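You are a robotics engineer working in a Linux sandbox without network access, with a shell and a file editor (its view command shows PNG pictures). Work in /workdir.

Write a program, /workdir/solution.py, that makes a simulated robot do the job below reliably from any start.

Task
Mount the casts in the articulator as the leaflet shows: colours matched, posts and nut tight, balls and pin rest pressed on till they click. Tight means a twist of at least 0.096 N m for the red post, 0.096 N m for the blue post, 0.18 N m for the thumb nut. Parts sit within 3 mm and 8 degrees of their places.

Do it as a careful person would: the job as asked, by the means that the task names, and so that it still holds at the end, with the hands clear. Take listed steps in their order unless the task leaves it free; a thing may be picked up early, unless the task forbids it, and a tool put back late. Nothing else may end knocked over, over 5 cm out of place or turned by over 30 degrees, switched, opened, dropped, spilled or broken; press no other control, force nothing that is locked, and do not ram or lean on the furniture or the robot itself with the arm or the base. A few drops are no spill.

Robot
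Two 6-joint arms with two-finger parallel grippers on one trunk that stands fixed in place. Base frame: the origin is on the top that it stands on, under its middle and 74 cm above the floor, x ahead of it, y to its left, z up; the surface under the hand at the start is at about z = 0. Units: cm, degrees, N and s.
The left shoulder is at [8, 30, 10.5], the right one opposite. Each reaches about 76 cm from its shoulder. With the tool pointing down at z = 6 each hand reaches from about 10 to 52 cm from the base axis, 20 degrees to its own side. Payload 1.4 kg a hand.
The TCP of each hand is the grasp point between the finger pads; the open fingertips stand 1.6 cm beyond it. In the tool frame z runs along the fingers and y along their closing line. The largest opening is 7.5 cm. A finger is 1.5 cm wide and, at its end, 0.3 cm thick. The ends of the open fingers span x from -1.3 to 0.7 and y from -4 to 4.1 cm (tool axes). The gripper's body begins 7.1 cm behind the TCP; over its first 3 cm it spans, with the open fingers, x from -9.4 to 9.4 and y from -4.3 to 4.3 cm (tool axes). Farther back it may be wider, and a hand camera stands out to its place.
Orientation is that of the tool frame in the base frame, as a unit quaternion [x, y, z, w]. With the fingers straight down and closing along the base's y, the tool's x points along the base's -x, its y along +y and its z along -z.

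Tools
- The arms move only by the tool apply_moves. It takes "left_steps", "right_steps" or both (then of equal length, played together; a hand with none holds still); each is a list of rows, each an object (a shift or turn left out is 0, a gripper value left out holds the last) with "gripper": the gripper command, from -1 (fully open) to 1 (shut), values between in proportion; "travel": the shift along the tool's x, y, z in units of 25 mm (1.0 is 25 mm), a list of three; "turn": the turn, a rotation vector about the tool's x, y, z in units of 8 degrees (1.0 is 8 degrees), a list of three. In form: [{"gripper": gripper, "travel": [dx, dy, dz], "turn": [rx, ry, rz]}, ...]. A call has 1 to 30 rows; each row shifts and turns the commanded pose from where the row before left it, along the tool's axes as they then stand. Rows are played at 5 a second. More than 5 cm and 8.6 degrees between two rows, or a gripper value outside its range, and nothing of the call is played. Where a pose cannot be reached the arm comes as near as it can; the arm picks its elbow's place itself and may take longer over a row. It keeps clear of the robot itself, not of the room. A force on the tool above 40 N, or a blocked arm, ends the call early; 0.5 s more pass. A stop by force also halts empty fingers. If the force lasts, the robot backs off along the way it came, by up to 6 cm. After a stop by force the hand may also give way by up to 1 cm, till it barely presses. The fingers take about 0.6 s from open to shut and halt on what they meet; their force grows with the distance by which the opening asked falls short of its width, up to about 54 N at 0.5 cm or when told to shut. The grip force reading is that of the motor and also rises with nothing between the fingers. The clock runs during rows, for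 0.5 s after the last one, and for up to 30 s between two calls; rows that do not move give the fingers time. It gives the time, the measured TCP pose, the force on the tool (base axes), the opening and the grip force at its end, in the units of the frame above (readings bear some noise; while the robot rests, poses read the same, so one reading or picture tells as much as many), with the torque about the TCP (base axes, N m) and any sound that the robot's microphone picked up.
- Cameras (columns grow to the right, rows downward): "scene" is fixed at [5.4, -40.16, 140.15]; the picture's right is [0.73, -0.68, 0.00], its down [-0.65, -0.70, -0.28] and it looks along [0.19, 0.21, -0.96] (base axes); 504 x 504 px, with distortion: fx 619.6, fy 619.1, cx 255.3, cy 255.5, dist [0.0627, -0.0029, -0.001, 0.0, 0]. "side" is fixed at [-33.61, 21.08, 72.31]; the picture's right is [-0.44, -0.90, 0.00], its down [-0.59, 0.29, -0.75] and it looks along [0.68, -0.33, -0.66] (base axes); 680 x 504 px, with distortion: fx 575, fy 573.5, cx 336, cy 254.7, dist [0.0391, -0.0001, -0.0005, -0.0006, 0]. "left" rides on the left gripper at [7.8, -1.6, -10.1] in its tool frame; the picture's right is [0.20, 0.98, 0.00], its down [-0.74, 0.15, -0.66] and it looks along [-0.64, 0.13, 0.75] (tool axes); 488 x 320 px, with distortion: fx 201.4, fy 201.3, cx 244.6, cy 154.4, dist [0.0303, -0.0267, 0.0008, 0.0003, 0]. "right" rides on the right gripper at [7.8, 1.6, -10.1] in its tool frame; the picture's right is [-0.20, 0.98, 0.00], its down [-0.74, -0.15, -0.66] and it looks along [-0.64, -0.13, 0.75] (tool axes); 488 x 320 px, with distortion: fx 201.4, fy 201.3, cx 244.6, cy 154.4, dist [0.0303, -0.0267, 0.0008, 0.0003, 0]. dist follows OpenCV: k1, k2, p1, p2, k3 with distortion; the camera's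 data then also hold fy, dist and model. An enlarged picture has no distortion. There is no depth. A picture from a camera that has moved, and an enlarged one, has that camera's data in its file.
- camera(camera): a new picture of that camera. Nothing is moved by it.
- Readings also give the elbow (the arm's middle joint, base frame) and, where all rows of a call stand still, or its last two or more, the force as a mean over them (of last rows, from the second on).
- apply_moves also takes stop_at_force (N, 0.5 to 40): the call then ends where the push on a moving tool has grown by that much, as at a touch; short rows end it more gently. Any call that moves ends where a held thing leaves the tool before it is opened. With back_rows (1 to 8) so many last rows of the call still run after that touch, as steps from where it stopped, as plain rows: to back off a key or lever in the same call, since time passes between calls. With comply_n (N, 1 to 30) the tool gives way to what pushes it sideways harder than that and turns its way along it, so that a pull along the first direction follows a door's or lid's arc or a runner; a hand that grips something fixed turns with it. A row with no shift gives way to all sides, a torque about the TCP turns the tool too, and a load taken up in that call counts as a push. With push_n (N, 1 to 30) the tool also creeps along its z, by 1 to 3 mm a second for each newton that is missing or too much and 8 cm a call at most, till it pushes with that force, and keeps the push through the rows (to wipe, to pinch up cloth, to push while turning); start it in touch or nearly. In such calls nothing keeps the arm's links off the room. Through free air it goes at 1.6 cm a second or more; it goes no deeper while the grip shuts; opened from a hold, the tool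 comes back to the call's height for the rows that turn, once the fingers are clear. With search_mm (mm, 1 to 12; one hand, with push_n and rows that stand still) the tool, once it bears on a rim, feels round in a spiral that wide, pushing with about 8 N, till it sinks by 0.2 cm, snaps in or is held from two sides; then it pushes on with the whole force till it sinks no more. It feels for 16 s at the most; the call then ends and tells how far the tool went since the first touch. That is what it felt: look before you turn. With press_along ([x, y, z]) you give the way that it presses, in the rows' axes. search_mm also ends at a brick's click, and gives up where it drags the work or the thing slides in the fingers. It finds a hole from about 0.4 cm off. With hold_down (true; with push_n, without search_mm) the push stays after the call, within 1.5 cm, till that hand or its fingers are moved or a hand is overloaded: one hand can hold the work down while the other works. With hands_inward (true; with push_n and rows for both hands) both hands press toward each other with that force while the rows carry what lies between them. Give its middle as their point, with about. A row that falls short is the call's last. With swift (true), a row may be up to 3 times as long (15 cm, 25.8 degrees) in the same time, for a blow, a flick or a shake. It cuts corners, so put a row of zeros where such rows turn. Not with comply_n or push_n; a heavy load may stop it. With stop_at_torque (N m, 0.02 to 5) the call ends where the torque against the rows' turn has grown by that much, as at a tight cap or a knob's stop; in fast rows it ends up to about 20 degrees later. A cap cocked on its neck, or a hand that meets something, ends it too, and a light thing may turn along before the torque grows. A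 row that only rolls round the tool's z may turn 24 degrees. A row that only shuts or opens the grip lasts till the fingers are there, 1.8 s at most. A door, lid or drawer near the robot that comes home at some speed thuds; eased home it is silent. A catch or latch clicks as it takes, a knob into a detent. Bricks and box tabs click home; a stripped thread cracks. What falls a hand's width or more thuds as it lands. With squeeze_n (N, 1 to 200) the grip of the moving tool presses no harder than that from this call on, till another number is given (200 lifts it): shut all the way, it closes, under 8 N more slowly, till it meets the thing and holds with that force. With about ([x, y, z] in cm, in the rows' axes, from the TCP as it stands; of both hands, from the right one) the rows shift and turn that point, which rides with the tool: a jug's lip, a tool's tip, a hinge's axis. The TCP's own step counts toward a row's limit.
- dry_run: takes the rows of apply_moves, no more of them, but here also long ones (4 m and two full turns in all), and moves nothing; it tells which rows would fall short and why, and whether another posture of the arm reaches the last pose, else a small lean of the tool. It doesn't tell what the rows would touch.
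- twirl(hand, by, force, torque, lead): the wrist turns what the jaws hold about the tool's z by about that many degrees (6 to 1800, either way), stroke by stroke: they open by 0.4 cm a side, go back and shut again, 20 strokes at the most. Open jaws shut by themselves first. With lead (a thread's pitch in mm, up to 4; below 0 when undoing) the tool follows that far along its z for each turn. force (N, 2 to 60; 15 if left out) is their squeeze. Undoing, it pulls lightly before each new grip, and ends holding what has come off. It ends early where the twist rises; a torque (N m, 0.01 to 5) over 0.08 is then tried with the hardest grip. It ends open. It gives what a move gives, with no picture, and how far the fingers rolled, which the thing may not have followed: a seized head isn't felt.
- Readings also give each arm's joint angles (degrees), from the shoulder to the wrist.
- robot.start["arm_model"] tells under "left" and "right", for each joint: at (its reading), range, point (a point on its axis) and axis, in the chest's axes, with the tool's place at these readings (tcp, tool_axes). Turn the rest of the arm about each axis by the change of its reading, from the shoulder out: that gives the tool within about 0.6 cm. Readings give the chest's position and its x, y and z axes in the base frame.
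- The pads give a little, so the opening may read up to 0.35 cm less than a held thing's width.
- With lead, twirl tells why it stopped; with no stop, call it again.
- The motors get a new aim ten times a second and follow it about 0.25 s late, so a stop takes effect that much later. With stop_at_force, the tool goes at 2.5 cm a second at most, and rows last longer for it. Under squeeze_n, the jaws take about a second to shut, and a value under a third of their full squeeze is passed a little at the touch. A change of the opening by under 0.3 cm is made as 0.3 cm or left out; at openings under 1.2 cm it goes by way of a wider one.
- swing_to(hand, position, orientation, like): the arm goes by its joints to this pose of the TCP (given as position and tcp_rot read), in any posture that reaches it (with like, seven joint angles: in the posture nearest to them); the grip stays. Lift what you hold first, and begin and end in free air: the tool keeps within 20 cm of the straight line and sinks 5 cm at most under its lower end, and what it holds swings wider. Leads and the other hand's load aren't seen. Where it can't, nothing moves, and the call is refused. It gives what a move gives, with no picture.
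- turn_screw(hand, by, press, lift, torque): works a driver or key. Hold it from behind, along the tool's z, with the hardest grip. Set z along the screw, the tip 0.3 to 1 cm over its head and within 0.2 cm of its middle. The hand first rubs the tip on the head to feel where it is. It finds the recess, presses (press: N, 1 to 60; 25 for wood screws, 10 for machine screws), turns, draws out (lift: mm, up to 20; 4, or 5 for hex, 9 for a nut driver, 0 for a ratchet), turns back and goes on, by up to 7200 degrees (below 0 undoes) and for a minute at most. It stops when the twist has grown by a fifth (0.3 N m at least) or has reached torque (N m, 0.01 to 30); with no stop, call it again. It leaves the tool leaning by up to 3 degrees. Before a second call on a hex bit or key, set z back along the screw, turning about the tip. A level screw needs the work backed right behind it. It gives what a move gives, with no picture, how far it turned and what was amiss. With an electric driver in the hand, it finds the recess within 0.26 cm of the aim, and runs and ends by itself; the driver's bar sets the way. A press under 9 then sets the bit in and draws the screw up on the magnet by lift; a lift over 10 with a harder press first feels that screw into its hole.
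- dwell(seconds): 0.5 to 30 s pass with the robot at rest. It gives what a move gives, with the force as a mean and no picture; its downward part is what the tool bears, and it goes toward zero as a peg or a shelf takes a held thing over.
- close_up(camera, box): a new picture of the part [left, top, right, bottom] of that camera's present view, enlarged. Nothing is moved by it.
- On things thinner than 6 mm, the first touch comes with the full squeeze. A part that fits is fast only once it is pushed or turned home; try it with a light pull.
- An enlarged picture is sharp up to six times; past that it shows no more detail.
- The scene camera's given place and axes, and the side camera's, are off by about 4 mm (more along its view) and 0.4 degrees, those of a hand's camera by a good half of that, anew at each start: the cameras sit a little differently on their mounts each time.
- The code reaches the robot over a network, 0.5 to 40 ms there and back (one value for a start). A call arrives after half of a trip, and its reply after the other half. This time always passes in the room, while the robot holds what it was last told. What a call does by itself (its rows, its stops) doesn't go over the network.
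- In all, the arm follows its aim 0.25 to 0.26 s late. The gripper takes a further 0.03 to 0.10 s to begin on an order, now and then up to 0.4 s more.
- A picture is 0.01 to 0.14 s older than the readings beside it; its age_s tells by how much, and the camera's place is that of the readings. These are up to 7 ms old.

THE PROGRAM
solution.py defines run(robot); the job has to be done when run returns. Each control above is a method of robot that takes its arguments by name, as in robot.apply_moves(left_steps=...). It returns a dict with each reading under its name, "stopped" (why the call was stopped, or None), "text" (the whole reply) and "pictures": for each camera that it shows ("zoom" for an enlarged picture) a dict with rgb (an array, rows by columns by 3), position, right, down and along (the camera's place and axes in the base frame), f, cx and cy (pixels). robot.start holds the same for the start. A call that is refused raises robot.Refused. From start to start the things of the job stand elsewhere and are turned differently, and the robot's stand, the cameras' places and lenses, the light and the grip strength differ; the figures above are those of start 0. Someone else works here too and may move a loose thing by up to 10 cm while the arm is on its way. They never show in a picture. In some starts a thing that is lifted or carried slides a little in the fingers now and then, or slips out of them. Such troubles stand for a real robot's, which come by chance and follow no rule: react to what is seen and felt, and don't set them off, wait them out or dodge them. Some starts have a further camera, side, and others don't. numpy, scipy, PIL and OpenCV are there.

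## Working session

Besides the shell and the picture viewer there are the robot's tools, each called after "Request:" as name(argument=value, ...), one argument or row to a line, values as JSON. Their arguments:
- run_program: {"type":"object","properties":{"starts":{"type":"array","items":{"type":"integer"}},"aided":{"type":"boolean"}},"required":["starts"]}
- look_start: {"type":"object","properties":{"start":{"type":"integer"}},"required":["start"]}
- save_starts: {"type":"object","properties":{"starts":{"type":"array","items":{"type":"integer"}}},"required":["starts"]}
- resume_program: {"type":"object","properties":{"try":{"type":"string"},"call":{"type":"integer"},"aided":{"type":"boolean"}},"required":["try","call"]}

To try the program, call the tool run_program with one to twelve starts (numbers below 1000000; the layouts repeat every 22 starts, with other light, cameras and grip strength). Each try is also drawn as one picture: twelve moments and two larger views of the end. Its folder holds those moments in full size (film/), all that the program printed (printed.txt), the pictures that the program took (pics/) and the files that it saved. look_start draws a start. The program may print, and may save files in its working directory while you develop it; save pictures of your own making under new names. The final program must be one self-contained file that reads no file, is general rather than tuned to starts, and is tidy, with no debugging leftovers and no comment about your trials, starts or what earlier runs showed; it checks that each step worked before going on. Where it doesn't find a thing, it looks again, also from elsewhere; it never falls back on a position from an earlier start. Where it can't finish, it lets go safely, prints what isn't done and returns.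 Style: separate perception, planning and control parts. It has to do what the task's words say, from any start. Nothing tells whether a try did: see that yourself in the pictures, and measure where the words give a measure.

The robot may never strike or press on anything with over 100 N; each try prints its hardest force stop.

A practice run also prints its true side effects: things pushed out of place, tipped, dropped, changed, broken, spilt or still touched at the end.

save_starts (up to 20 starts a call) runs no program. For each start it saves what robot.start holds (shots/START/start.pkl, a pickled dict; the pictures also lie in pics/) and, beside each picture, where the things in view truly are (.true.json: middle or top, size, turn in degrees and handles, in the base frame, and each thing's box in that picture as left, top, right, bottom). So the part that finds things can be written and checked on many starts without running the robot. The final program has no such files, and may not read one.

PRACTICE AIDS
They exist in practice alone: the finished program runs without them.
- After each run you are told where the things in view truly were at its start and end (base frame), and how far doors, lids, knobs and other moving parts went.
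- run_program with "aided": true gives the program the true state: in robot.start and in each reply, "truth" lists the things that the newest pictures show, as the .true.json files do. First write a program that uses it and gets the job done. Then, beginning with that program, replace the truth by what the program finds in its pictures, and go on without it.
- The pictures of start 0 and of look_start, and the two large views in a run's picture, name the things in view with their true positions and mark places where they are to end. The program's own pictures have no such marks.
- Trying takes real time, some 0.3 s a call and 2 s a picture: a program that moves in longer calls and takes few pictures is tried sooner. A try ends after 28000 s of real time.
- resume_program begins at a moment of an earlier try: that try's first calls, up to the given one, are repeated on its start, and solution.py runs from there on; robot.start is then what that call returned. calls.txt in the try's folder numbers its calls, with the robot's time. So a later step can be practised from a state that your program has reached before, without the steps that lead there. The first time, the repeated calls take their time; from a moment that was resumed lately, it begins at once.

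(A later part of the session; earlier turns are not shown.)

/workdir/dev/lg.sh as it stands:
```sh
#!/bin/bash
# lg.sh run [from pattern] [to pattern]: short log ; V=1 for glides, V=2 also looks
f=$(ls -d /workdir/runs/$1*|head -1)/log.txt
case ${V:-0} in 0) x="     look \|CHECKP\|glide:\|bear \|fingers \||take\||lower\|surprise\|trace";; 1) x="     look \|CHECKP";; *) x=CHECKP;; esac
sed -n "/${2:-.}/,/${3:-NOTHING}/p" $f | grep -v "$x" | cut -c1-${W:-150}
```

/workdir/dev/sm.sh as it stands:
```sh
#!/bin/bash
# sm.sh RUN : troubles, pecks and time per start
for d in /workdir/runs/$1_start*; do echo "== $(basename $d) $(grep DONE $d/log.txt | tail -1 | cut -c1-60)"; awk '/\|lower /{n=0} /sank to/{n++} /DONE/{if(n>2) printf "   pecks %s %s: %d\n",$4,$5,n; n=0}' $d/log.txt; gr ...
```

Request:
run_program(
  starts=[0,11,51,4,12,13,14,15,17,18,19,20],
  aided=true,
)

```text
start 0: the program ran to its end; ended at 1114 s after 964 calls; force stops 0; side effects: wj blue ball on the floor; picture: runs/038_start0/film.png
truly, at the start (base frame, cm): articulator base middle [28.4, -14.0, 1.4], turned 133.0 degrees; cross beam middle [20.0, 4.5, 0.5], turned -37.0 degrees; green mounting plate middle [32.3, -31.3, 0.8], turned 88.0 degrees; lower cast middle [43.5, -34.8, 1.9], turned -36.0 degrees; wax bite middle [54.3, -37.9, 0.5], turned 23.0 degrees; upper cast middle [40.5, -20.6, 2.2], turned -38.0 degrees; orange mounting plate middle [50.8, -27.2, 1.5], turned -53.0 degrees; upper arm middle [25.6, 13.9, 0.8], turned 46.0 degrees; incisal pin middle [14.9, -0.8, 7.0], turned -42.0 degrees; red post middle [7.3, 6.1, 5.2], turned -42.0 degrees; red hinge ball middle [36.5, -2.9, 0.9], turned -45.0 degrees; blue post middle [11.2, 2.6, 5.2], turned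 -42.0 degrees; blue hinge ball middle [12.9, 23.7, 0.9], turned 106.0 degrees; pin rest middle [-3.0, -16.5, 0.6], turned -21.0 degrees; thumb nut middle [65.7, -39.3, 0.8], turned 62.0 degrees; wax box middle [26.2, 43.1, 2.0], turned -50.0 degrees
truly, at the end (base frame, cm): articulator base middle [28.4, -14.0, 1.4], turned 132.0 degrees; cross beam middle [23.6, -18.3, 8.8], turned 133.0 degrees; green mounting plate middle [32.3, -31.3, 0.8], turned 88.0 degrees; lower cast middle [43.5, -34.8, 1.9], turned -36.0 degrees; wax bite middle [54.3, -37.9, 0.5], turned 23.0 degrees; upper cast middle [40.5, -20.6, 2.2], turned -38.0 degrees; orange mounting plate middle [50.8, -27.2, 1.5], turned -53.0 degrees; upper arm middle [25.6, 14.0, 0.8], turned 46.0 degrees; incisal pin middle [14.9, -0.8, 7.0], turned -42.0 degrees; red post middle [27.4, -22.4, 5.9], turned -28.0 degrees; red hinge ball middle [36.5, -2.9, 0.9], turned -45.0 degrees; blue post middle [19.9, -14.3, 5.9], turned -72.0 degrees; blue hinge ball middle [56.3, 40.1, -73.1], turned -87.0 degrees; pin rest middle [-3.0, -16.5, 0.6], turned -21.0 degrees; thumb nut middle [65.7, -39.3, 0.8], turned 62.0 degrees; wax box middle [26.2, 43.1, 2.0], turned -50.0 degrees
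Stopped: the blue ball is not where it was. Not done: blue ball, red ball, green plate, pin rest, lower cast, wax bite, upper cast, orange plate, upper arm, incisal pin, thumb nut.

start 11: the program ran to its end; ended at 953 s after 870 calls; force stops 0; side effects: none; picture: runs/038_start11/film.png
truly, at the start (base frame, cm): articulator base middle [35.7, 14.1, 1.4], turned 76.0 degrees; cross beam middle [48.6, 31.0, 0.5], turned -123.0 degrees; green mounting plate middle [19.3, 21.0, 0.8], turned 49.0 degrees; lower cast middle [15.7, -13.5, 1.9], turned -128.0 degrees; wax bite middle [26.6, -8.5, 0.5], turned 39.0 degrees; upper cast middle [13.4, -1.9, 2.2], turned 45.0 degrees; orange mounting plate middle [14.7, 9.6, 1.5], turned 119.0 degrees; upper arm middle [55.9, 22.7, 0.8], turned -45.0 degrees; incisal pin middle [36.9, 37.5, 7.0], turned -144.0 degrees; red post middle [45.2, 43.5, 5.2], turned -144.0 degrees; red hinge ball middle [32.2, -25.0, 0.9], turned 155.0 degrees; blue post middle [41.0, 40.4, 5.2], turned -144.0 degrees; blue hinge ball middle [57.0, 47.3, 0.9], turned -122.0 degrees; pin rest middle [34.3, 54.0, 0.6], turned -141.0 degrees; thumb nut middle [11.8, -21.8, 0.8], turned -19.0 degrees; parts board middle [41.0, 40.4, 2.1], turned -144.0 degrees
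truly, at the end (base frame, cm): articulator base middle [35.6, 14.2, 1.4], turned 76.0 degrees; cross beam middle [29.3, 15.7, 8.8], turned -104.0 degrees; green mounting plate middle [19.3, 21.0, 0.8], turned 49.0 degrees; lower cast middle [15.7, -13.5, 1.9], turned -128.0 degrees; wax bite middle [26.6, -8.5, 0.5], turned 39.0 degrees; upper cast middle [13.4, -1.9, 2.2], turned 45.0 degrees; orange mounting plate middle [14.7, 9.6, 1.5], turned 119.0 degrees; upper arm middle [55.9, 22.7, 0.8], turned -45.0 degrees; incisal pin middle [36.9, 37.5, 7.0], turned -144.0 degrees; red post middle [28.0, 10.4, 5.9], turned 156.0 degrees; red hinge ball middle [37.6, -41.8, -7.1], turned -2.0 degrees; blue post middle [30.6, 21.0, 5.9], turned 81.0 degrees; blue hinge ball middle [30.6, 21.0, 10.6], turned 104.0 degrees; pin rest middle [34.3, 54.0, 0.6], turned -141.0 degrees; thumb nut middle [11.8, -21.8, 0.8], turned -19.0 degrees; putty base tub middle [21.9, -37.5, 3.8], turned -125.0 degrees
Stopped: the right arm touched something. Not done: red ball, green plate, pin rest, lower cast, wax bite, upper cast, orange plate, upper arm, incisal pin, thumb nut.

start 51: the program ran to its end; ended at 1210 s after 922 calls; force stops 0; side effects: none; picture: runs/038_start51/film.png
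truly, at the start (base frame, cm): articulator base middle [31.0, -11.0, 1.4], turned 39.0 degrees; cross beam middle [18.4, 6.2, 0.5], turned -32.0 degrees; green mounting plate middle [25.5, -32.3, 0.8], turned 122.0 degrees; lower cast middle [47.1, -35.7, 1.9], turned -58.0 degrees; wax bite middle [64.7, -36.6, 0.5], turned -109.0 degrees; upper cast middle [46.9, -14.7, 2.2], turned -121.0 degrees; orange mounting plate middle [40.7, -22.2, 1.5], turned -95.0 degrees; upper arm middle [26.8, 13.5, 0.8], turned 45.0 degrees; incisal pin middle [13.9, 0.7, 7.0], turned -44.0 degrees; red post middle [6.6, 7.8, 5.2], turned -44.0 degrees; red hinge ball middle [53.4, -18.4, 0.9], turned -156.0 degrees; blue post middle [10.3, 4.2, 5.2], turned -44.0 degrees; blue hinge ball middle [35.0, 4.5, 0.9], turned -11.0 degrees; pin rest middle [19.7, 26.6, 0.6], turned 57.0 degrees; thumb nut middle [60.4, -21.8, 0.8], turned 27.0 degrees; wax box middle [26.2, 43.1, 2.0], turned -50.0 degrees
truly, at the end (base frame, cm): articulator base middle [30.9, -11.0, 1.4], turned 40.0 degrees; cross beam middle [26.7, -6.1, 8.8], turned -140.0 degrees; green mounting plate middle [30.5, -10.5, 2.3], turned 39.0 degrees; lower cast middle [30.5, -10.5, 4.4], turned 37.0 degrees; wax bite middle [30.2, -10.3, 6.3], turned 38.0 degrees; upper cast middle [30.5, -10.6, 8.6], turned 39.0 degrees; orange mounting plate middle [30.5, -10.6, 11.7], turned 39.0 degrees; upper arm middle [30.8, -10.9, 11.6], turned 40.0 degrees; incisal pin middle [34.8, -15.8, 8.5], turned -104.0 degrees; red post middle [22.6, -9.6, 5.9], turned -58.0 degrees; red hinge ball middle [22.6, -9.6, 10.6], turned -163.0 degrees; blue post middle [31.0, -2.5, 5.9], turned 32.0 degrees; blue hinge ball middle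 [31.0, -2.5, 10.6], turned 62.0 degrees; pin rest middle [34.9, -15.7, 2.1], turned 100.0 degrees; thumb nut middle [30.5, -10.6, 12.8], turned 95.0 degrees; wax box middle [26.1, 43.3, 2.0], turned -50.0 degrees

start 4: the program ran to its end; ended at 1184 s after 896 calls; force stops 0; side effects: none; picture: runs/038_start4/film.png
truly, at the start (base frame, cm): articulator base middle [26.9, 25.1, 1.4], turned 176.0 degrees; cross beam middle [52.4, 31.1, 0.5], turned -120.0 degrees; green mounting plate middle [18.0, 10.0, 0.8], turned 153.0 degrees; lower cast middle [5.8, 11.2, 1.9], turned -161.0 degrees; wax bite middle [3.0, -10.0, 0.5], turned -120.0 degrees; upper cast middle [17.1, -4.3, 2.2], turned 130.0 degrees; orange mounting plate middle [34.4, 8.4, 1.5], turned 125.0 degrees; upper arm middle [61.5, 22.7, 0.8], turned 135.0 degrees; incisal pin middle [42.7, 38.3, 7.0], turned -146.0 degrees; red post middle [51.2, 44.0, 5.2], turned -146.0 degrees; red hinge ball middle [27.7, -1.9, 0.9], turned -95.0 degrees; blue post middle [46.9, 41.1, 5.2], turned -146.0 degrees; blue hinge ball middle [66.2, 48.3, 0.9], turned 67.0 degrees; pin rest middle [43.4, 49.9, 0.6], turned -141.0 degrees; thumb nut middle [24.0, -10.5, 0.8], turned 17.0 degrees; putty base tub middle [21.9, -37.5, 3.8], turned -125.0 degrees
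truly, at the end (base frame, cm): articulator base middle [26.8, 25.1, 1.4], turned 176.0 degrees; cross beam middle [26.4, 18.6, 8.8], turned 176.0 degrees; green mounting plate middle [26.8, 24.5, 2.3], turned 175.0 degrees; lower cast middle [26.8, 24.4, 4.4], turned 174.0 degrees; wax bite middle [26.7, 24.0, 6.3], turned 172.0 degrees; upper cast middle [26.8, 24.4, 8.6], turned 170.0 degrees; orange mounting plate middle [26.8, 24.4, 11.7], turned 169.0 degrees; upper arm middle [26.9, 24.9, 11.6], turned 175.0 degrees; incisal pin middle [27.4, 31.3, 8.5], turned -175.0 degrees; red post middle [31.9, 18.3, 5.9], turned 168.0 degrees; red hinge ball middle [31.9, 18.3, 10.6], turned -135.0 degrees; blue post middle [20.9, 19.1, 5.9], turned 49.0 degrees; blue hinge ball middle [20.9, 19.1, 10.6], turned -104.0 degrees; pin rest middle [27.3, 31.3, 2.1], turned 174.0 degrees; thumb nut middle [26.8, 24.4, 12.8], turned 50.0 degrees; putty base tub middle [21.9, -37.5, 3.8], turned -125.0 degrees

start 12: the program ran to its end; ended at 1166 s after 847 calls; force stops 0; side effects: none; picture: runs/038_start12/film.png
truly, at the start (base frame, cm): articulator base middle [30.5, 7.8, 1.4], turned -96.0 degrees; cross beam middle [34.9, 27.8, 0.5], turned -86.0 degrees; green mounting plate middle [24.7, -8.4, 0.8], turned 9.0 degrees; lower cast middle [40.5, -35.8, 1.9], turned -60.0 degrees; wax bite middle [37.6, -16.2, 0.5], turned -155.0 degrees; upper cast middle [43.7, -6.2, 2.2], turned 97.0 degrees; orange mounting plate middle [10.9, -4.0, 1.5], turned -86.0 degrees; upper arm middle [46.4, 30.5, 0.8], turned 179.0 degrees; incisal pin middle [22.3, 27.2, 7.0], turned -95.0 degrees; red post middle [23.2, 37.4, 5.2], turned -95.0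 degrees; red hinge ball middle [35.3, -7.3, 0.9], turned -155.0 degrees; blue post middle [22.8, 32.2, 5.2], turned -95.0 degrees; blue hinge ball middle [9.0, 10.9, 0.9], turned 26.0 degrees; pin rest middle [41.1, 47.6, 0.6], turned 31.0 degrees; thumb nut middle [29.1, -21.2, 0.8], turned -109.0 degrees; parts board middle [22.8, 32.2, 2.1], turned -95.0 degrees
truly, at the end (base frame, cm): articulator base middle [30.4, 7.8, 1.4], turned -96.0 degrees; cross beam middle [36.9, 7.1, 8.8], turned -96.0 degrees; green mounting plate middle [31.1, 7.7, 2.3], turned -97.0 degrees; lower cast middle [31.1, 7.8, 4.4], turned -99.0 degrees; wax bite middle [31.6, 7.7, 6.3], turned -97.0 degrees; upper cast middle [31.1, 7.7, 8.6], turned -95.0 degrees; orange mounting plate middle [31.1, 7.8, 11.7], turned -96.0 degrees; upper arm middle [30.7, 7.8, 11.6], turned -97.0 degrees; incisal pin middle [24.3, 8.5, 8.5], turned -139.0 degrees; red post middle [37.4, 12.6, 5.9], turned 116.0 degrees; red hinge ball middle [37.4, 12.6, 10.6], turned 91.0 degrees; blue post middle [36.3, 1.7, 5.9], turned 101.0 degrees; blue hinge ball middle [36.3, 1.7, 10.6], turned -155.0 degrees; pin rest middle [24.3, 8.4, 2.1], turned -135.0 degrees; thumb nut middle [31.1, 7.8, 12.8], turned -100.0 degrees; parts board middle [22.7, 32.3, 2.1], turned -95.0 degrees

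start 13: the program ran to its end; ended at 170 s after 157 calls; force stops 0; side effects: none; picture: runs/038_start13/film.png
truly, at the start (base frame, cm): articulator base middle [37.9, 17.5, 1.4], turned -93.0 degrees; cross beam middle [29.1, 41.2, 0.5], turned -70.0 degrees; green mounting plate middle [20.7, 25.1, 0.8], turned 165.0 degrees; lower cast middle [8.2, 11.2, 1.9], turned 87.0 degrees; wax bite middle [36.2, -24.5, 0.5], turned -169.0 degrees; upper cast middle [20.3, 14.5, 2.2], turned 128.0 degrees; orange mounting plate middle [29.7, -5.7, 1.5], turned -91.0 degrees; upper arm middle [46.2, 42.9, 0.8], turned -55.0 degrees; incisal pin middle [21.1, 32.8, 7.0], turned -86.0 degrees; red post middle [20.5, 43.0, 5.2], turned -86.0 degrees; red hinge ball middle [45.2, -13.4, 0.9], turned 17.0 degrees; blue post middle [20.9, 37.8, 5.2], turned -86.0 degrees; blue hinge ball middle [37.8, 58.4, 0.9], turned -95.0 degrees; pin rest middle [24.3, 57.6, 0.6], turned -166.0 degrees; thumb nut middle [14.5, -2.0, 0.8], turned -46.0 degrees; parts board middle [20.9, 37.8, 2.1], turned -86.0 degrees
truly, at the end (base frame, cm): articulator base middle [37.9, 17.5, 1.4], turned -93.0 degrees; cross beam middle [29.1, 41.2, 0.5], turned -70.0 degrees; green mounting plate middle [20.7, 25.1, 0.8], turned 165.0 degrees; lower cast middle [8.2, 11.2, 1.9], turned 87.0 degrees; wax bite middle [36.2, -24.5, 0.5], turned -169.0 degrees; upper cast middle [20.3, 14.5, 2.2], turned 128.0 degrees; orange mounting plate middle [29.7, -5.7, 1.5], turned -91.0 degrees; upper arm middle [46.2, 42.9, 0.8], turned -55.0 degrees; red post middle [20.5, 43.0, 5.2], turned -86.0 degrees; red hinge ball middle [45.2, -13.4, 0.9], turned 17.0 degrees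; blue post middle [20.9, 37.8, 5.2], turned -86.0 degrees; blue hinge ball middle [37.8, 58.4, 0.9], turned -95.0 degrees; pin rest middle [24.3, 57.6, 0.6], turned -166.0 degrees; thumb nut middle [14.5, -2.0, 0.8], turned -46.0 degrees; parts board middle [20.9, 37.8, 2.1], turned -86.0 degrees; putty base tub middle [62.0, -31.0, 3.8], turned -80.0 degrees
Stopped: not found: green plate. Not done: blue post, red post, beam, blue ball, red ball, green plate, pin rest, lower cast, wax bite, upper cast, orange plate, upper arm, incisal pin, thumb nut.

start 14: the program ran to its end; ended at 1465 s after 923 calls; force stops 0; side effects: none; picture: runs/038_start14/film.png
truly, at the start (base frame, cm): articulator base middle [29.4, 17.4, 1.4], turned -141.0 degrees; cross beam middle [50.1, 25.9, 0.5], turned -129.0 degrees; green mounting plate middle [11.9, 11.5, 0.8], turned 90.0 degrees; lower cast middle [10.1, -9.0, 1.9], turned 133.0 degrees; wax bite middle [23.2, -21.0, 0.5], turned -22.0 degrees; upper cast middle [34.5, -6.6, 2.2], turned -131.0 degrees; orange mounting plate middle [24.6, 1.3, 1.5], turned -49.0 degrees; upper arm middle [55.9, 15.6, 0.8], turned -45.0 degrees; incisal pin middle [41.4, 27.4, 7.0], turned -120.0 degrees; red post middle [46.6, 36.3, 5.2], turned -120.0 degrees; red hinge ball middle [15.9, -5.7, 0.9], turned 105.0 degrees; blue post middle [44.0, 31.8, 5.2], turned -120.0 degrees; blue hinge ball middle [43.3, 41.6, 0.9], turned -110.0 degrees; pin rest middle [63.0, 29.4, 0.6], turned -107.0 degrees; thumb nut middle [37.2, 0.8, 0.8], turned -120.0 degrees; parts board middle [44.0, 31.8, 2.1], turned -120.0 degrees
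truly, at the end (base frame, cm): articulator base middle [29.4, 17.4, 1.4], turned -141.0 degrees; cross beam middle [33.5, 12.4, 8.8], turned 39.0 degrees; green mounting plate middle [29.8, 16.9, 2.3], turned -141.0 degrees; lower cast middle [29.8, 16.9, 4.4], turned -141.0 degrees; wax bite middle [30.1, 16.5, 6.3], turned -140.0 degrees; upper cast middle [38.8, -3.8, 2.8], turned -137.0 degrees; orange mounting plate middle [24.6, 1.3, 1.5], turned -49.0 degrees; upper arm middle [55.9, 15.6, 0.8], turned -45.0 degrees; incisal pin middle [41.4, 27.4, 7.0], turned -120.0 degrees; red post middle [37.8, 15.9, 5.9], turned -150.0 degrees; red hinge ball middle [37.8, 15.9, 10.6], turned -108.0 degrees; blue post middle [29.3, 8.9, 5.9], turned -45.0 degrees; blue hinge ball middle [29.3, 8.9, 10.6], turned -151.0 degrees; pin rest middle [25.5, 22.1, 2.1], turned -106.0 degrees; thumb nut middle [37.2, 0.8, 0.8], turned -120.0 degrees; putty base tub middle [21.9, -44.5, 3.8], turned -125.0 degrees
Stopped: the left arm does not reach there. Not done: upper cast, orange plate, upper arm, incisal pin, thumb nut.

start 15: the program ran to its end; ended at 1260 s after 955 calls; force stops 0; side effects: none; picture: runs/038_start15/film.png
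truly, at the start (base frame, cm): articulator base middle [36.2, 14.3, 1.4], turned 122.0 degrees; cross beam middle [55.4, 29.2, 0.5], turned -151.0 degrees; green mounting plate middle [17.7, 21.9, 0.8], turned -94.0 degrees; lower cast middle [26.3, 33.0, 1.9], turned -31.0 degrees; wax bite middle [15.9, 8.1, 0.5], turned -48.0 degrees; upper cast middle [26.8, 1.5, 2.2], turned -123.0 degrees; orange mounting plate middle [4.8, 8.4, 1.5], turned -139.0 degrees; upper arm middle [73.5, 34.6, 0.8], turned 53.0 degrees; incisal pin middle [44.1, 37.1, 7.0], turned -109.0 degrees; red post middle [47.5, 46.7, 5.2], turned -109.0 degrees; red hinge ball middle [24.3, -7.5, 0.9], turned 178.0 degrees; blue post middle [45.8, 41.8, 5.2], turned -109.0 degrees; blue hinge ball middle [62.7, 41.5, 0.9], turned -35.0 degrees; pin rest middle [63.6, 18.1, 0.6], turned 104.0 degrees; thumb nut middle [23.7, -22.5, 0.8], turned -60.0 degrees; putty base tub middle [21.9, -37.5, 3.8], turned -125.0 degrees
truly, at the end (base frame, cm): articulator base middle [36.1, 14.3, 1.4], turned 122.0 degrees; cross beam middle [30.7, 10.9, 8.8], turned 122.0 degrees; green mounting plate middle [35.6, 13.9, 2.3], turned 121.0 degrees; lower cast middle [35.6, 13.9, 4.4], turned 121.0 degrees; wax bite middle [35.2, 13.7, 6.3], turned 123.0 degrees; upper cast middle [35.6, 13.9, 8.6], turned 123.0 degrees; orange mounting plate middle [35.6, 14.0, 11.7], turned 123.0 degrees; upper arm middle [36.0, 14.1, 11.6], turned 121.0 degrees; incisal pin middle [41.5, 17.5, 8.5], turned -152.0 degrees; red post middle [33.6, 6.2, 5.9], turned 174.0 degrees; red hinge ball middle [33.6, 6.2, 10.6], turned -147.0 degrees; blue post middle [27.8, 15.6, 5.9], turned -152.0 degrees; blue hinge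 ball middle [27.8, 15.6, 10.6], turned 105.0 degrees; pin rest middle [41.4, 17.6, 2.1], turned 74.0 degrees; thumb nut middle [35.6, 14.0, 12.8], turned -30.0 degrees; putty base tub middle [21.9, -37.5, 3.8], turned -125.0 degrees

start 17: the program ran to its end; ended at 152 s after 142 calls; force stops 0; side effects: none; picture: runs/038_start17/film.png
truly, at the start (base frame, cm): articulator base middle [32.6, 17.6, 1.4], turned -78.0 degrees; cross beam middle [31.6, 41.1, 0.5], turned -87.0 degrees; green mounting plate middle [22.3, 1.1, 0.8], turned 71.0 degrees; lower cast middle [10.6, -0.8, 1.9], turned -104.0 degrees; wax bite middle [23.8, -26.9, 0.5], turned -133.0 degrees; upper cast middle [44.1, -28.5, 2.2], turned -70.0 degrees; orange mounting plate middle [37.8, 1.2, 1.5], turned -92.0 degrees; upper arm middle [43.9, 40.7, 0.8], turned -6.0 degrees; incisal pin middle [23.0, 32.1, 7.0], turned -104.0 degrees; red post middle [25.5, 42.0, 5.2], turned -104.0 degrees; red hinge ball middle [32.1, -6.9, 0.9], turned 163.0 degrees; blue post middle [24.3, 37.0, 5.2], turned -104.0 degrees; blue hinge ball middle [44.1, 55.3, 0.9], turned 127.0 degrees; pin rest middle [18.3, 25.5, 0.6], turned 111.0 degrees; thumb nut middle [16.7, 10.4, 0.8], turned -158.0 degrees; parts board middle [24.3, 37.0, 2.1], turned -104.0 degrees
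truly, at the end (base frame, cm): articulator base middle [32.6, 17.6, 1.4], turned -78.0 degrees; cross beam middle [31.6, 41.1, 0.5], turned -87.0 degrees; green mounting plate middle [22.3, 1.1, 0.8], turned 71.0 degrees; lower cast middle [10.6, -0.8, 1.9], turned -104.0 degrees; wax bite middle [23.8, -26.9, 0.5], turned -133.0 degrees; upper cast middle [44.1, -28.5, 2.2], turned -70.0 degrees; orange mounting plate middle [37.8, 1.2, 1.5], turned -92.0 degrees; upper arm middle [43.9, 40.7, 0.8], turned -6.0 degrees; incisal pin middle [23.0, 32.1, 7.0], turned -104.0 degrees; red post middle [25.5, 42.0, 5.2], turned -104.0 degrees; red hinge ball middle [32.1, -6.9, 0.9], turned 163.0 degrees; blue post middle [24.3, 37.0, 5.2], turned -104.0 degrees; blue hinge ball middle [44.1, 55.3, 0.9], turned 127.0 degrees; pin rest middle [18.3, 25.5, 0.6], turned 111.0 degrees; thumb nut middle [16.7, 10.4, 0.8], turned -158.0 degrees; parts board middle [24.3, 37.0, 2.1], turned -104.0 degrees
Stopped: not found: pin rest. Not done: blue post, red post, beam, blue ball, red ball, green plate, pin rest, lower cast, wax bite, upper cast, orange plate, upper arm, incisal pin, thumb nut.

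start 18: the program ran to its end; ended at 508 s after 461 calls; force stops 0; side effects: none; picture: runs/038_start18/film.png
truly, at the start (base frame, cm): articulator base middle [20.9, -22.9, 1.4], turned 142.0 degrees; cross beam middle [16.6, 7.4, 0.5], turned -51.0 degrees; green mounting plate middle [40.6, -16.6, 0.8], turned 3.0 degrees; lower cast middle [53.1, -16.1, 1.9], turned 135.0 degrees; wax bite middle [44.7, -32.2, 0.5], turned 169.0 degrees; upper cast middle [63.9, -33.8, 2.2], turned -77.0 degrees; orange mounting plate middle [35.0, -3.2, 1.5], turned -125.0 degrees; upper arm middle [23.8, 16.9, 0.8], turned 55.0 degrees; incisal pin middle [18.6, -5.0, 7.0], turned -49.0 degrees; red post middle [11.9, 2.7, 5.2], turned -49.0 degrees; red hinge ball middle [28.2, -33.1, 0.9], turned 177.0 degrees; blue post middle [15.3, -1.2, 5.2], turned -49.0 degrees; blue hinge ball middle [14.3, -9.6, 0.9], turned 168.0 degrees; pin rest middle [15.7, 29.1, 0.6], turned -148.0 degrees; thumb nut middle [30.7, -14.9, 0.8], turned 146.0 degrees; wax box middle [26.2, 43.1, 2.0], turned -50.0 degrees
truly, at the end (base frame, cm): articulator base middle [23.3, -23.0, 1.4], turned 128.0 degrees; cross beam middle [16.6, 7.4, 0.5], turned -51.0 degrees; green mounting plate middle [40.6, -16.6, 0.8], turned 3.0 degrees; lower cast middle [53.1, -16.1, 1.9], turned 135.0 degrees; wax bite middle [44.7, -32.2, 0.5], turned 169.0 degrees; upper cast middle [63.9, -33.8, 2.2], turned -77.0 degrees; orange mounting plate middle [35.0, -3.2, 1.5], turned -125.0 degrees; upper arm middle [23.8, 16.9, 0.8], turned 55.0 degrees; incisal pin middle [18.6, -5.0, 7.0], turned -49.0 degrees; red post middle [11.9, 2.7, 5.2], turned -49.0 degrees; red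 hinge ball middle [28.2, -33.1, 0.9], turned 177.0 degrees; blue post middle [16.5, -0.4, 5.2], turned -49.0 degrees; blue hinge ball middle [14.3, -9.6, 0.9], turned 168.0 degrees; pin rest middle [15.7, 29.1, 0.6], turned -148.0 degrees; thumb nut middle [30.7, -14.9, 0.8], turned 146.0 degrees; wax box middle [26.2, 43.1, 2.0], turned -50.0 degrees
Stopped: the right arm does not reach there. Not done: blue post, red post, beam, blue ball, red ball, green plate, pin rest, lower cast, wax bite, upper cast, orange plate, upper arm, incisal pin, thumb nut.

start 19: the program ran to its end; ended at 1268 s after 967 calls; force stops 0; side effects: none; picture: runs/038_start19/film.png
truly, at the start (base frame, cm): articulator base middle [16.0, 7.1, 1.4], turned -73.0 degrees; cross beam middle [33.3, 28.5, 0.5], turned -96.0 degrees; green mounting plate middle [31.8, -2.6, 0.8], turned 44.0 degrees; lower cast middle [39.3, 10.4, 1.9], turned -138.0 degrees; wax bite middle [48.8, -25.4, 0.5], turned -59.0 degrees; upper cast middle [36.3, -12.2, 2.2], turned 102.0 degrees; orange mounting plate middle [36.8, -35.4, 1.5], turned 160.0 degrees; upper arm middle [43.5, 25.6, 0.8], turned 0.0 degrees; incisal pin middle [23.5, 27.3, 7.0], turned -88.0 degrees; red post middle [23.3, 37.6, 5.2], turned -88.0 degrees; red hinge ball middle [17.5, -13.9, 0.9], turned -21.0 degrees; blue post middle [23.4, 32.4, 5.2], turned -88.0 degrees; blue hinge ball middle [45.9, 39.0, 0.9], turned 55.0 degrees; pin rest middle [44.9, 46.6, 0.6], turned 62.0 degrees; thumb nut middle [45.1, -3.9, 0.8], turned 40.0 degrees; parts board middle [23.4, 32.4, 2.1], turned -88.0 degrees
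truly, at the end (base frame, cm): articulator base middle [15.9, 7.1, 1.4], turned -72.0 degrees; cross beam middle [22.1, 9.1, 8.8], turned 108.0 degrees; green mounting plate middle [16.5, 7.3, 2.3], turned -73.0 degrees; lower cast middle [16.5, 7.4, 4.4], turned -74.0 degrees; wax bite middle [16.9, 7.5, 6.3], turned -74.0 degrees; upper cast middle [16.4, 7.3, 8.6], turned -73.0 degrees; orange mounting plate middle [16.4, 7.3, 11.7], turned -72.0 degrees; upper arm middle [16.1, 7.2, 11.6], turned -73.0 degrees; incisal pin middle [10.0, 5.2, 8.5], turned -162.0 degrees; red post middle [20.4, 14.3, 5.9], turned -163.0 degrees; red hinge ball middle [20.4, 14.3, 10.6], turned -46.0 degrees; blue post middle [23.8, 3.8, 5.9], turned -73.0 degrees; blue hinge ball middle [23.8, 3.8, 10.6], turned -61.0 degrees; pin rest middle [10.1, 5.3, 2.1], turned -43.0 degrees; thumb nut middle [16.4, 7.3, 12.8], turned -23.0 degrees; parts board middle [23.4, 32.5, 2.1], turned -89.0 degrees

start 20: the program ran to its end; ended at 857 s after 748 calls; force stops 0; side effects: none; picture: runs/038_start20/film.png
truly, at the start (base frame, cm): articulator base middle [33.5, 9.1, 1.4], turned -59.0 degrees; cross beam middle [47.9, 24.5, 0.5], turned -130.0 degrees; green mounting plate middle [15.7, 17.2, 0.8], turned 171.0 degrees; lower cast middle [8.1, 8.4, 1.9], turned -179.0 degrees; wax bite middle [2.1, -17.2, 0.5], turned 90.0 degrees; upper cast middle [24.6, -4.3, 2.2], turned -124.0 degrees; orange mounting plate middle [9.0, -6.7, 1.5], turned -162.0 degrees; upper arm middle [57.8, 18.7, 0.8], turned -40.0 degrees; incisal pin middle [38.5, 32.9, 7.0], turned -156.0 degrees; red post middle [47.9, 37.0, 5.2], turned -156.0 degrees; red hinge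 ball middle [26.2, -18.2, 0.9], turned 106.0 degrees; blue post middle [43.1, 34.9, 5.2], turned -156.0 degrees; blue hinge ball middle [48.3, 5.6, 0.9], turned 55.0 degrees; pin rest middle [22.9, 21.3, 0.6], turned 169.0 degrees; thumb nut middle [21.5, -26.8, 0.8], turned 61.0 degrees; parts board middle [43.1, 34.9, 2.1], turned -156.0 degrees
truly, at the end (base frame, cm): articulator base middle [33.5, 9.1, 1.4], turned -59.0 degrees; cross beam middle [39.1, 12.4, 8.8], turned 121.0 degrees; green mounting plate middle [34.1, 9.5, 2.3], turned -59.0 degrees; lower cast middle [34.1, 9.5, 4.4], turned -60.0 degrees; wax bite middle [2.1, -17.2, 0.5], turned 90.0 degrees; upper cast middle [24.6, -4.3, 2.2], turned -124.0 degrees; orange mounting plate middle [9.0, -6.7, 1.5], turned -162.0 degrees; upper arm middle [57.8, 18.7, 0.8], turned -40.0 degrees; incisal pin middle [38.5, 32.9, 7.0], turned -156.0 degrees; red post middle [36.2, 17.1, 5.9], turned 9.0 degrees; red hinge ball middle [36.2, 17.1, 10.6], turned -120.0 degrees; blue post middle [41.9, 7.7, 5.9], turned -171.0 degrees; blue hinge ball middle [41.9, 7.7, 10.6], turned -150.0 degrees; pin rest middle [28.2, 6.0, 2.1], turned 138.0 degrees; thumb nut middle [21.5, -26.8, 0.8], turned 61.0 degrees; putty base tub middle [21.9, -44.5, 3.8], turned -125.0 degrees
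Stopped: the left arm touched something. Not done: wax bite, upper cast, orange plate, upper arm, incisal pin, thumb nut.
```

```bash
cd /workdir; N=7 W=200 dev/sm.sh 038
```

```text
== 038_start0 [279 461s] DONE beam cpu 88 21:10
[306 492s]     > apply_moves {'heard': 'thud'}
[307 493s]     > apply_moves {'heard': 'thud'}
[318 499s] |||||TROUBLE in sight : the blue ball is not where it was @ ['sight']
[439 624s] |||TROUBLE in find : not found: blue ball @ ['find']
[563 741s] |||TROUBLE in find : not found: blue ball @ ['find']
[689 861s] |||TROUBLE in find : not found: blue ball @ ['find']
[815 975s] |||TROUBLE in find : not found: blue ball @ ['find']
== 038_start11 [334 471s] DONE blue ball cpu 72 21:11
   pecks blue ball: 3
[346 481s] |||||TROUBLE in sight : the red ball is not where it was @ ['sight']
[382 518s] |||||TROUBLE in sight : the red ball is not where it was @ ['sight']
[501 627s] |||TROUBLE in find : not found: red ball @ ['find']
[620 732s] |||TROUBLE in find : not found: red ball @ ['find']
[741 839s] |||TROUBLE in find : not found: red ball @ ['find']
[862 944s] |||TROUBLE in find : not found: red ball @ ['find']
[865 947s] |||TROUBLE in glide : the right arm touched something @ ['glide', 'command', 'call']
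== 038_start12 [846 1163s] DONE thumb nut cpu 212 21:36
== 038_start13 
[156 167s] ||TROUBLE in find : not found: green plate @ ['find']
== 038_start14 [894 1430s] DONE wax bite cpu 604 21:39
   pecks red ball: 5
   pecks lower cast: 11
[232 395s]    gone ['upper cast']
[266 504s] |||||TROUBLE in sight : the beam is not where it was @ ['sight']
[272 510s]    gone ['upper cast']
[347 665s]    gone ['upper cast']
[427 767s]    gone ['upper cast']
[510 850s]    gone ['upper cast']
[574 996s]    gone ['upper cast']
== 038_start15 [954 1256s] DONE thumb nut cpu 214 21:38
   pecks red ball: 8
[587 718s] ||||TROUBLE in lower : a part slipped out of the left hand @ ['lower', 'go_over', 'go', 'travel', 'command', 'call']
== 038_start17 
[141 146s] ||TROUBLE in find : not found: pin rest @ ['find']
== 038_start18 
[74 109s] ||||TROUBLE in lower : a part slipped out of the right hand @ ['lower', 'go_over', 'go', 'travel', 'command', 'call']
[205 240s] |||TROUBLE in find : not found: blue post @ ['find']
[335 368s] |||TROUBLE in find : not found: blue post @ ['find']
[445 482s] |||TROUBLE in inspect : the right arm does not reach there @ ['inspect', 'go']
[449 489s] |||TROUBLE in inspect : the right arm does not reach there @ ['inspect', 'go']
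[453 494s] |||TROUBLE in inspect : the right arm does not reach there @ ['inspect', 'go']
[457 500s] |||TROUBLE in inspect : the right arm does not reach there @ ['inspect', 'go']
== 038_start19 [966 1266s] DONE thumb nut cpu 206 21:39
   pecks blue ball: 3
   pecks red ball: 6
[252 420s] |||||TROUBLE in sight : the beam is not where it was @ ['sight']
== 038_start20 [713 814s] DONE lower cast cpu 126 21:22
   pecks red ball: 5
[446 557s] ||||TROUBLE in lower : the blue ball does not go on @ ['lower']
[715 818s] ||TROUBLE in attempt : the right arm touched something @ ['attempt', 'fetch', 'use', 'park', 'go', 'travel', 'command', 'call']
[721 825s] ||TROUBLE in attempt : the right arm touched something @ ['attempt', 'fetch', 'use', 'park', 'go', 'travel', 'command', 'call']
[724 828s] |||TROUBLE in glide : the left arm touched something @ ['glide', 'command', 'call']
[727 831s] |||TROUBLE in glide : the left arm touched something @ ['glide', 'command', 'call']
[733 837s] ||TROUBLE in attempt : the right arm touched something @ ['attempt', 'fetch', 'use', 'park', 'go', 'travel', 'command', 'call']
[739 844s] ||TROUBLE in attempt : the right arm touched something @ ['attempt', 'fetch', 'use', 'park', 'go', 'travel', 'command', 'call']
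== 038_start4 [895 1182s] DONE thumb nut cpu 187 21:37
   pecks blue ball: 3
[30 48s] |||TROUBLE in calibrate : the base is not where it was @ ['calibrate']
== 038_start51 [921 1206s] DONE thumb nut cpu 186 21:39
   pecks thumb nut: 7
[360 529s] |||||TROUBLE in glide : the right arm does not reach there @ ['glide', '_postures']
[546 713s] |||||TROUBLE in sight : the wax bite is not where it was @ ['sight']
```

```bash
cd /workdir && V=2 W=190 dev/lg.sh 038_start0 "do blue ball" "TROUBLE" | head -40; cat dev/view.py
```

```text
[279 461s] do blue ball
[280 461s]    plan leg(left grip(tilt 90) [45.29 39.    0.89] c0.9 relay) -14.999999999999998
[281 466s] ||take left blue ball grip(tilt 90)
[283 469s]      surprise blue ball as left sees it 72
[283 469s]     look l blue ball m0.51 l14 d1.11
[285 472s]     look l blue ball m0.55 l11 d0.69
[290 472s]    search left 1 lost ['blue ball']
[291 472s]     look l blue ball m0.52 l11 d0.42
[293 477s]     look l blue ball m0.36 l14 d0.42
[295 478s]     look l blue ball m0.42 l13 d0.41
[295 478s]   truth blue ball [12.9, 23.7, 0.9] yaw 106.0 tilt 90 [0.0, 1.8] belief [12.74 23.56  0.87] yaw 103.8 tilt 107.0
[296 480s]    fingers 2.53 32.3 {'squeeze_n': 35}
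[299 482s]     look l blue ball m0.83 l6 d0.23
[299 482s]    in hand [-0.09  0.05 -0.09 -0.17 -0.74 -0.53]
[299 482s] |||set_down left blue ball .
[301 486s]     look l blue ball m0.86 l6 d0.13
[304 489s]    glide: miss [0.05 0.02 0.35] F [2.1 0.3 4.3] (-0.3, 90)
[305 490s]    glide: miss [0.03 0.03 0.67] F [3.3 1.  6. ] (-0.3, 90)
[305 490s]   truth blue ball [44.2, 38.8, 0.9] yaw -89.0 tilt 90 [-0.3, 2.1] belief [44.02 38.97  0.91] yaw 150.1 tilt 89.8
[306 492s]     > apply_moves {'heard': 'thud'}
[306 492s]    fingers 3.9 0.0 {}
[307 493s]     > apply_moves {'heard': 'thud'}
[308 493s]     look l blue ball m0.09 l8 d0.92
[308 493s]   truth blue ball [56.3, 40.1, -73.1] yaw -87.0 tilt 90 [-74.3, -71.9] belief [44.24 38.98  0.89] yaw 150.1 tilt 90.0
[308 493s]    plan leg(left grip(tilt 60) [ 19.97 -14.4    9.3 ] c6.6 last) -14.999999999999998
[308 493s] ||take left blue ball grip(tilt 60)
[310 496s]     look l blue ball m0.04 l7 d1.85
[312 499s]     look l blue ball m0.24 l11 d4.09
[317 499s]    search left 1 lost ['blue ball']
[318 499s]     look l blue ball m0.33 l11 d4.52
[318 499s] |||||TROUBLE in sight : the blue ball is not where it was @ ['sight']
"""view.py run call[,call..] [cols] [raw]: overlays of saved looks -> pics/m1.png"""
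import sys,glob
src=''.join(open(f).read() for f in sorted(glob.glob('/workdir/src/*.py')))+open('/workdir/dev/spy.py').read()
exec(compile(src,'sol','exec'))
sys.path.insert(0,'/workdir/dev')
from rect import tile,out
def load_look(run,n):
    d=pickle.load(open(f'/workdir/runs/{run}/looks/{n:04d}.pkl','rb')); R=d['read']
    d['pic']=Picture(dict(rgb=cv2.imread(f'/workdir/runs/{run}/looks/{n:04d}.png')[:,:,::-1],f=d['focal'],cx=d['centre'][0]+.5,cy=d['centre'][1]+.5,position=R[:3,3],right=R[:3,0],down=R[:3,1],along=R[:3,2]))
    return d
def looks_of(run): return sorted(int(f[-8:-4]) for f in glob.glob(f'/workdir/runs/{run}/looks/*.png'))
if __name__=='__main__':
    run=sys.argv[1]; have=looks_of(run); ns=[]
    for a in sys.argv[2].split(','):
        lo,hi=(a.split('-')*2)[:2]; ns+=[n for n in have if int(lo)<=n<=int(hi)]
    cols=int(sys.argv[3]) if len(sys.argv)>3 else 3; ims=[]
    for n in ns:
        d=load_look(run,n); up=1.6 if cols<=2 else 1.08 if cols==3 else .82
        if d['camera']=='scene': up*=.66
        im=overlay(d['pic'],[] if len(sys.argv)>4 else [(SHAPES[k],f.pose) for k,f in d['fits'].items()],[(hand_shape(w) if isinstance(w,float) else w,T) for w,T in d['hands']],up)
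        cv2.putText(im,str(n),(4,16),0,.55,(255,0,255),2); ims.append(im)
    out(tile(ims,cols))
```

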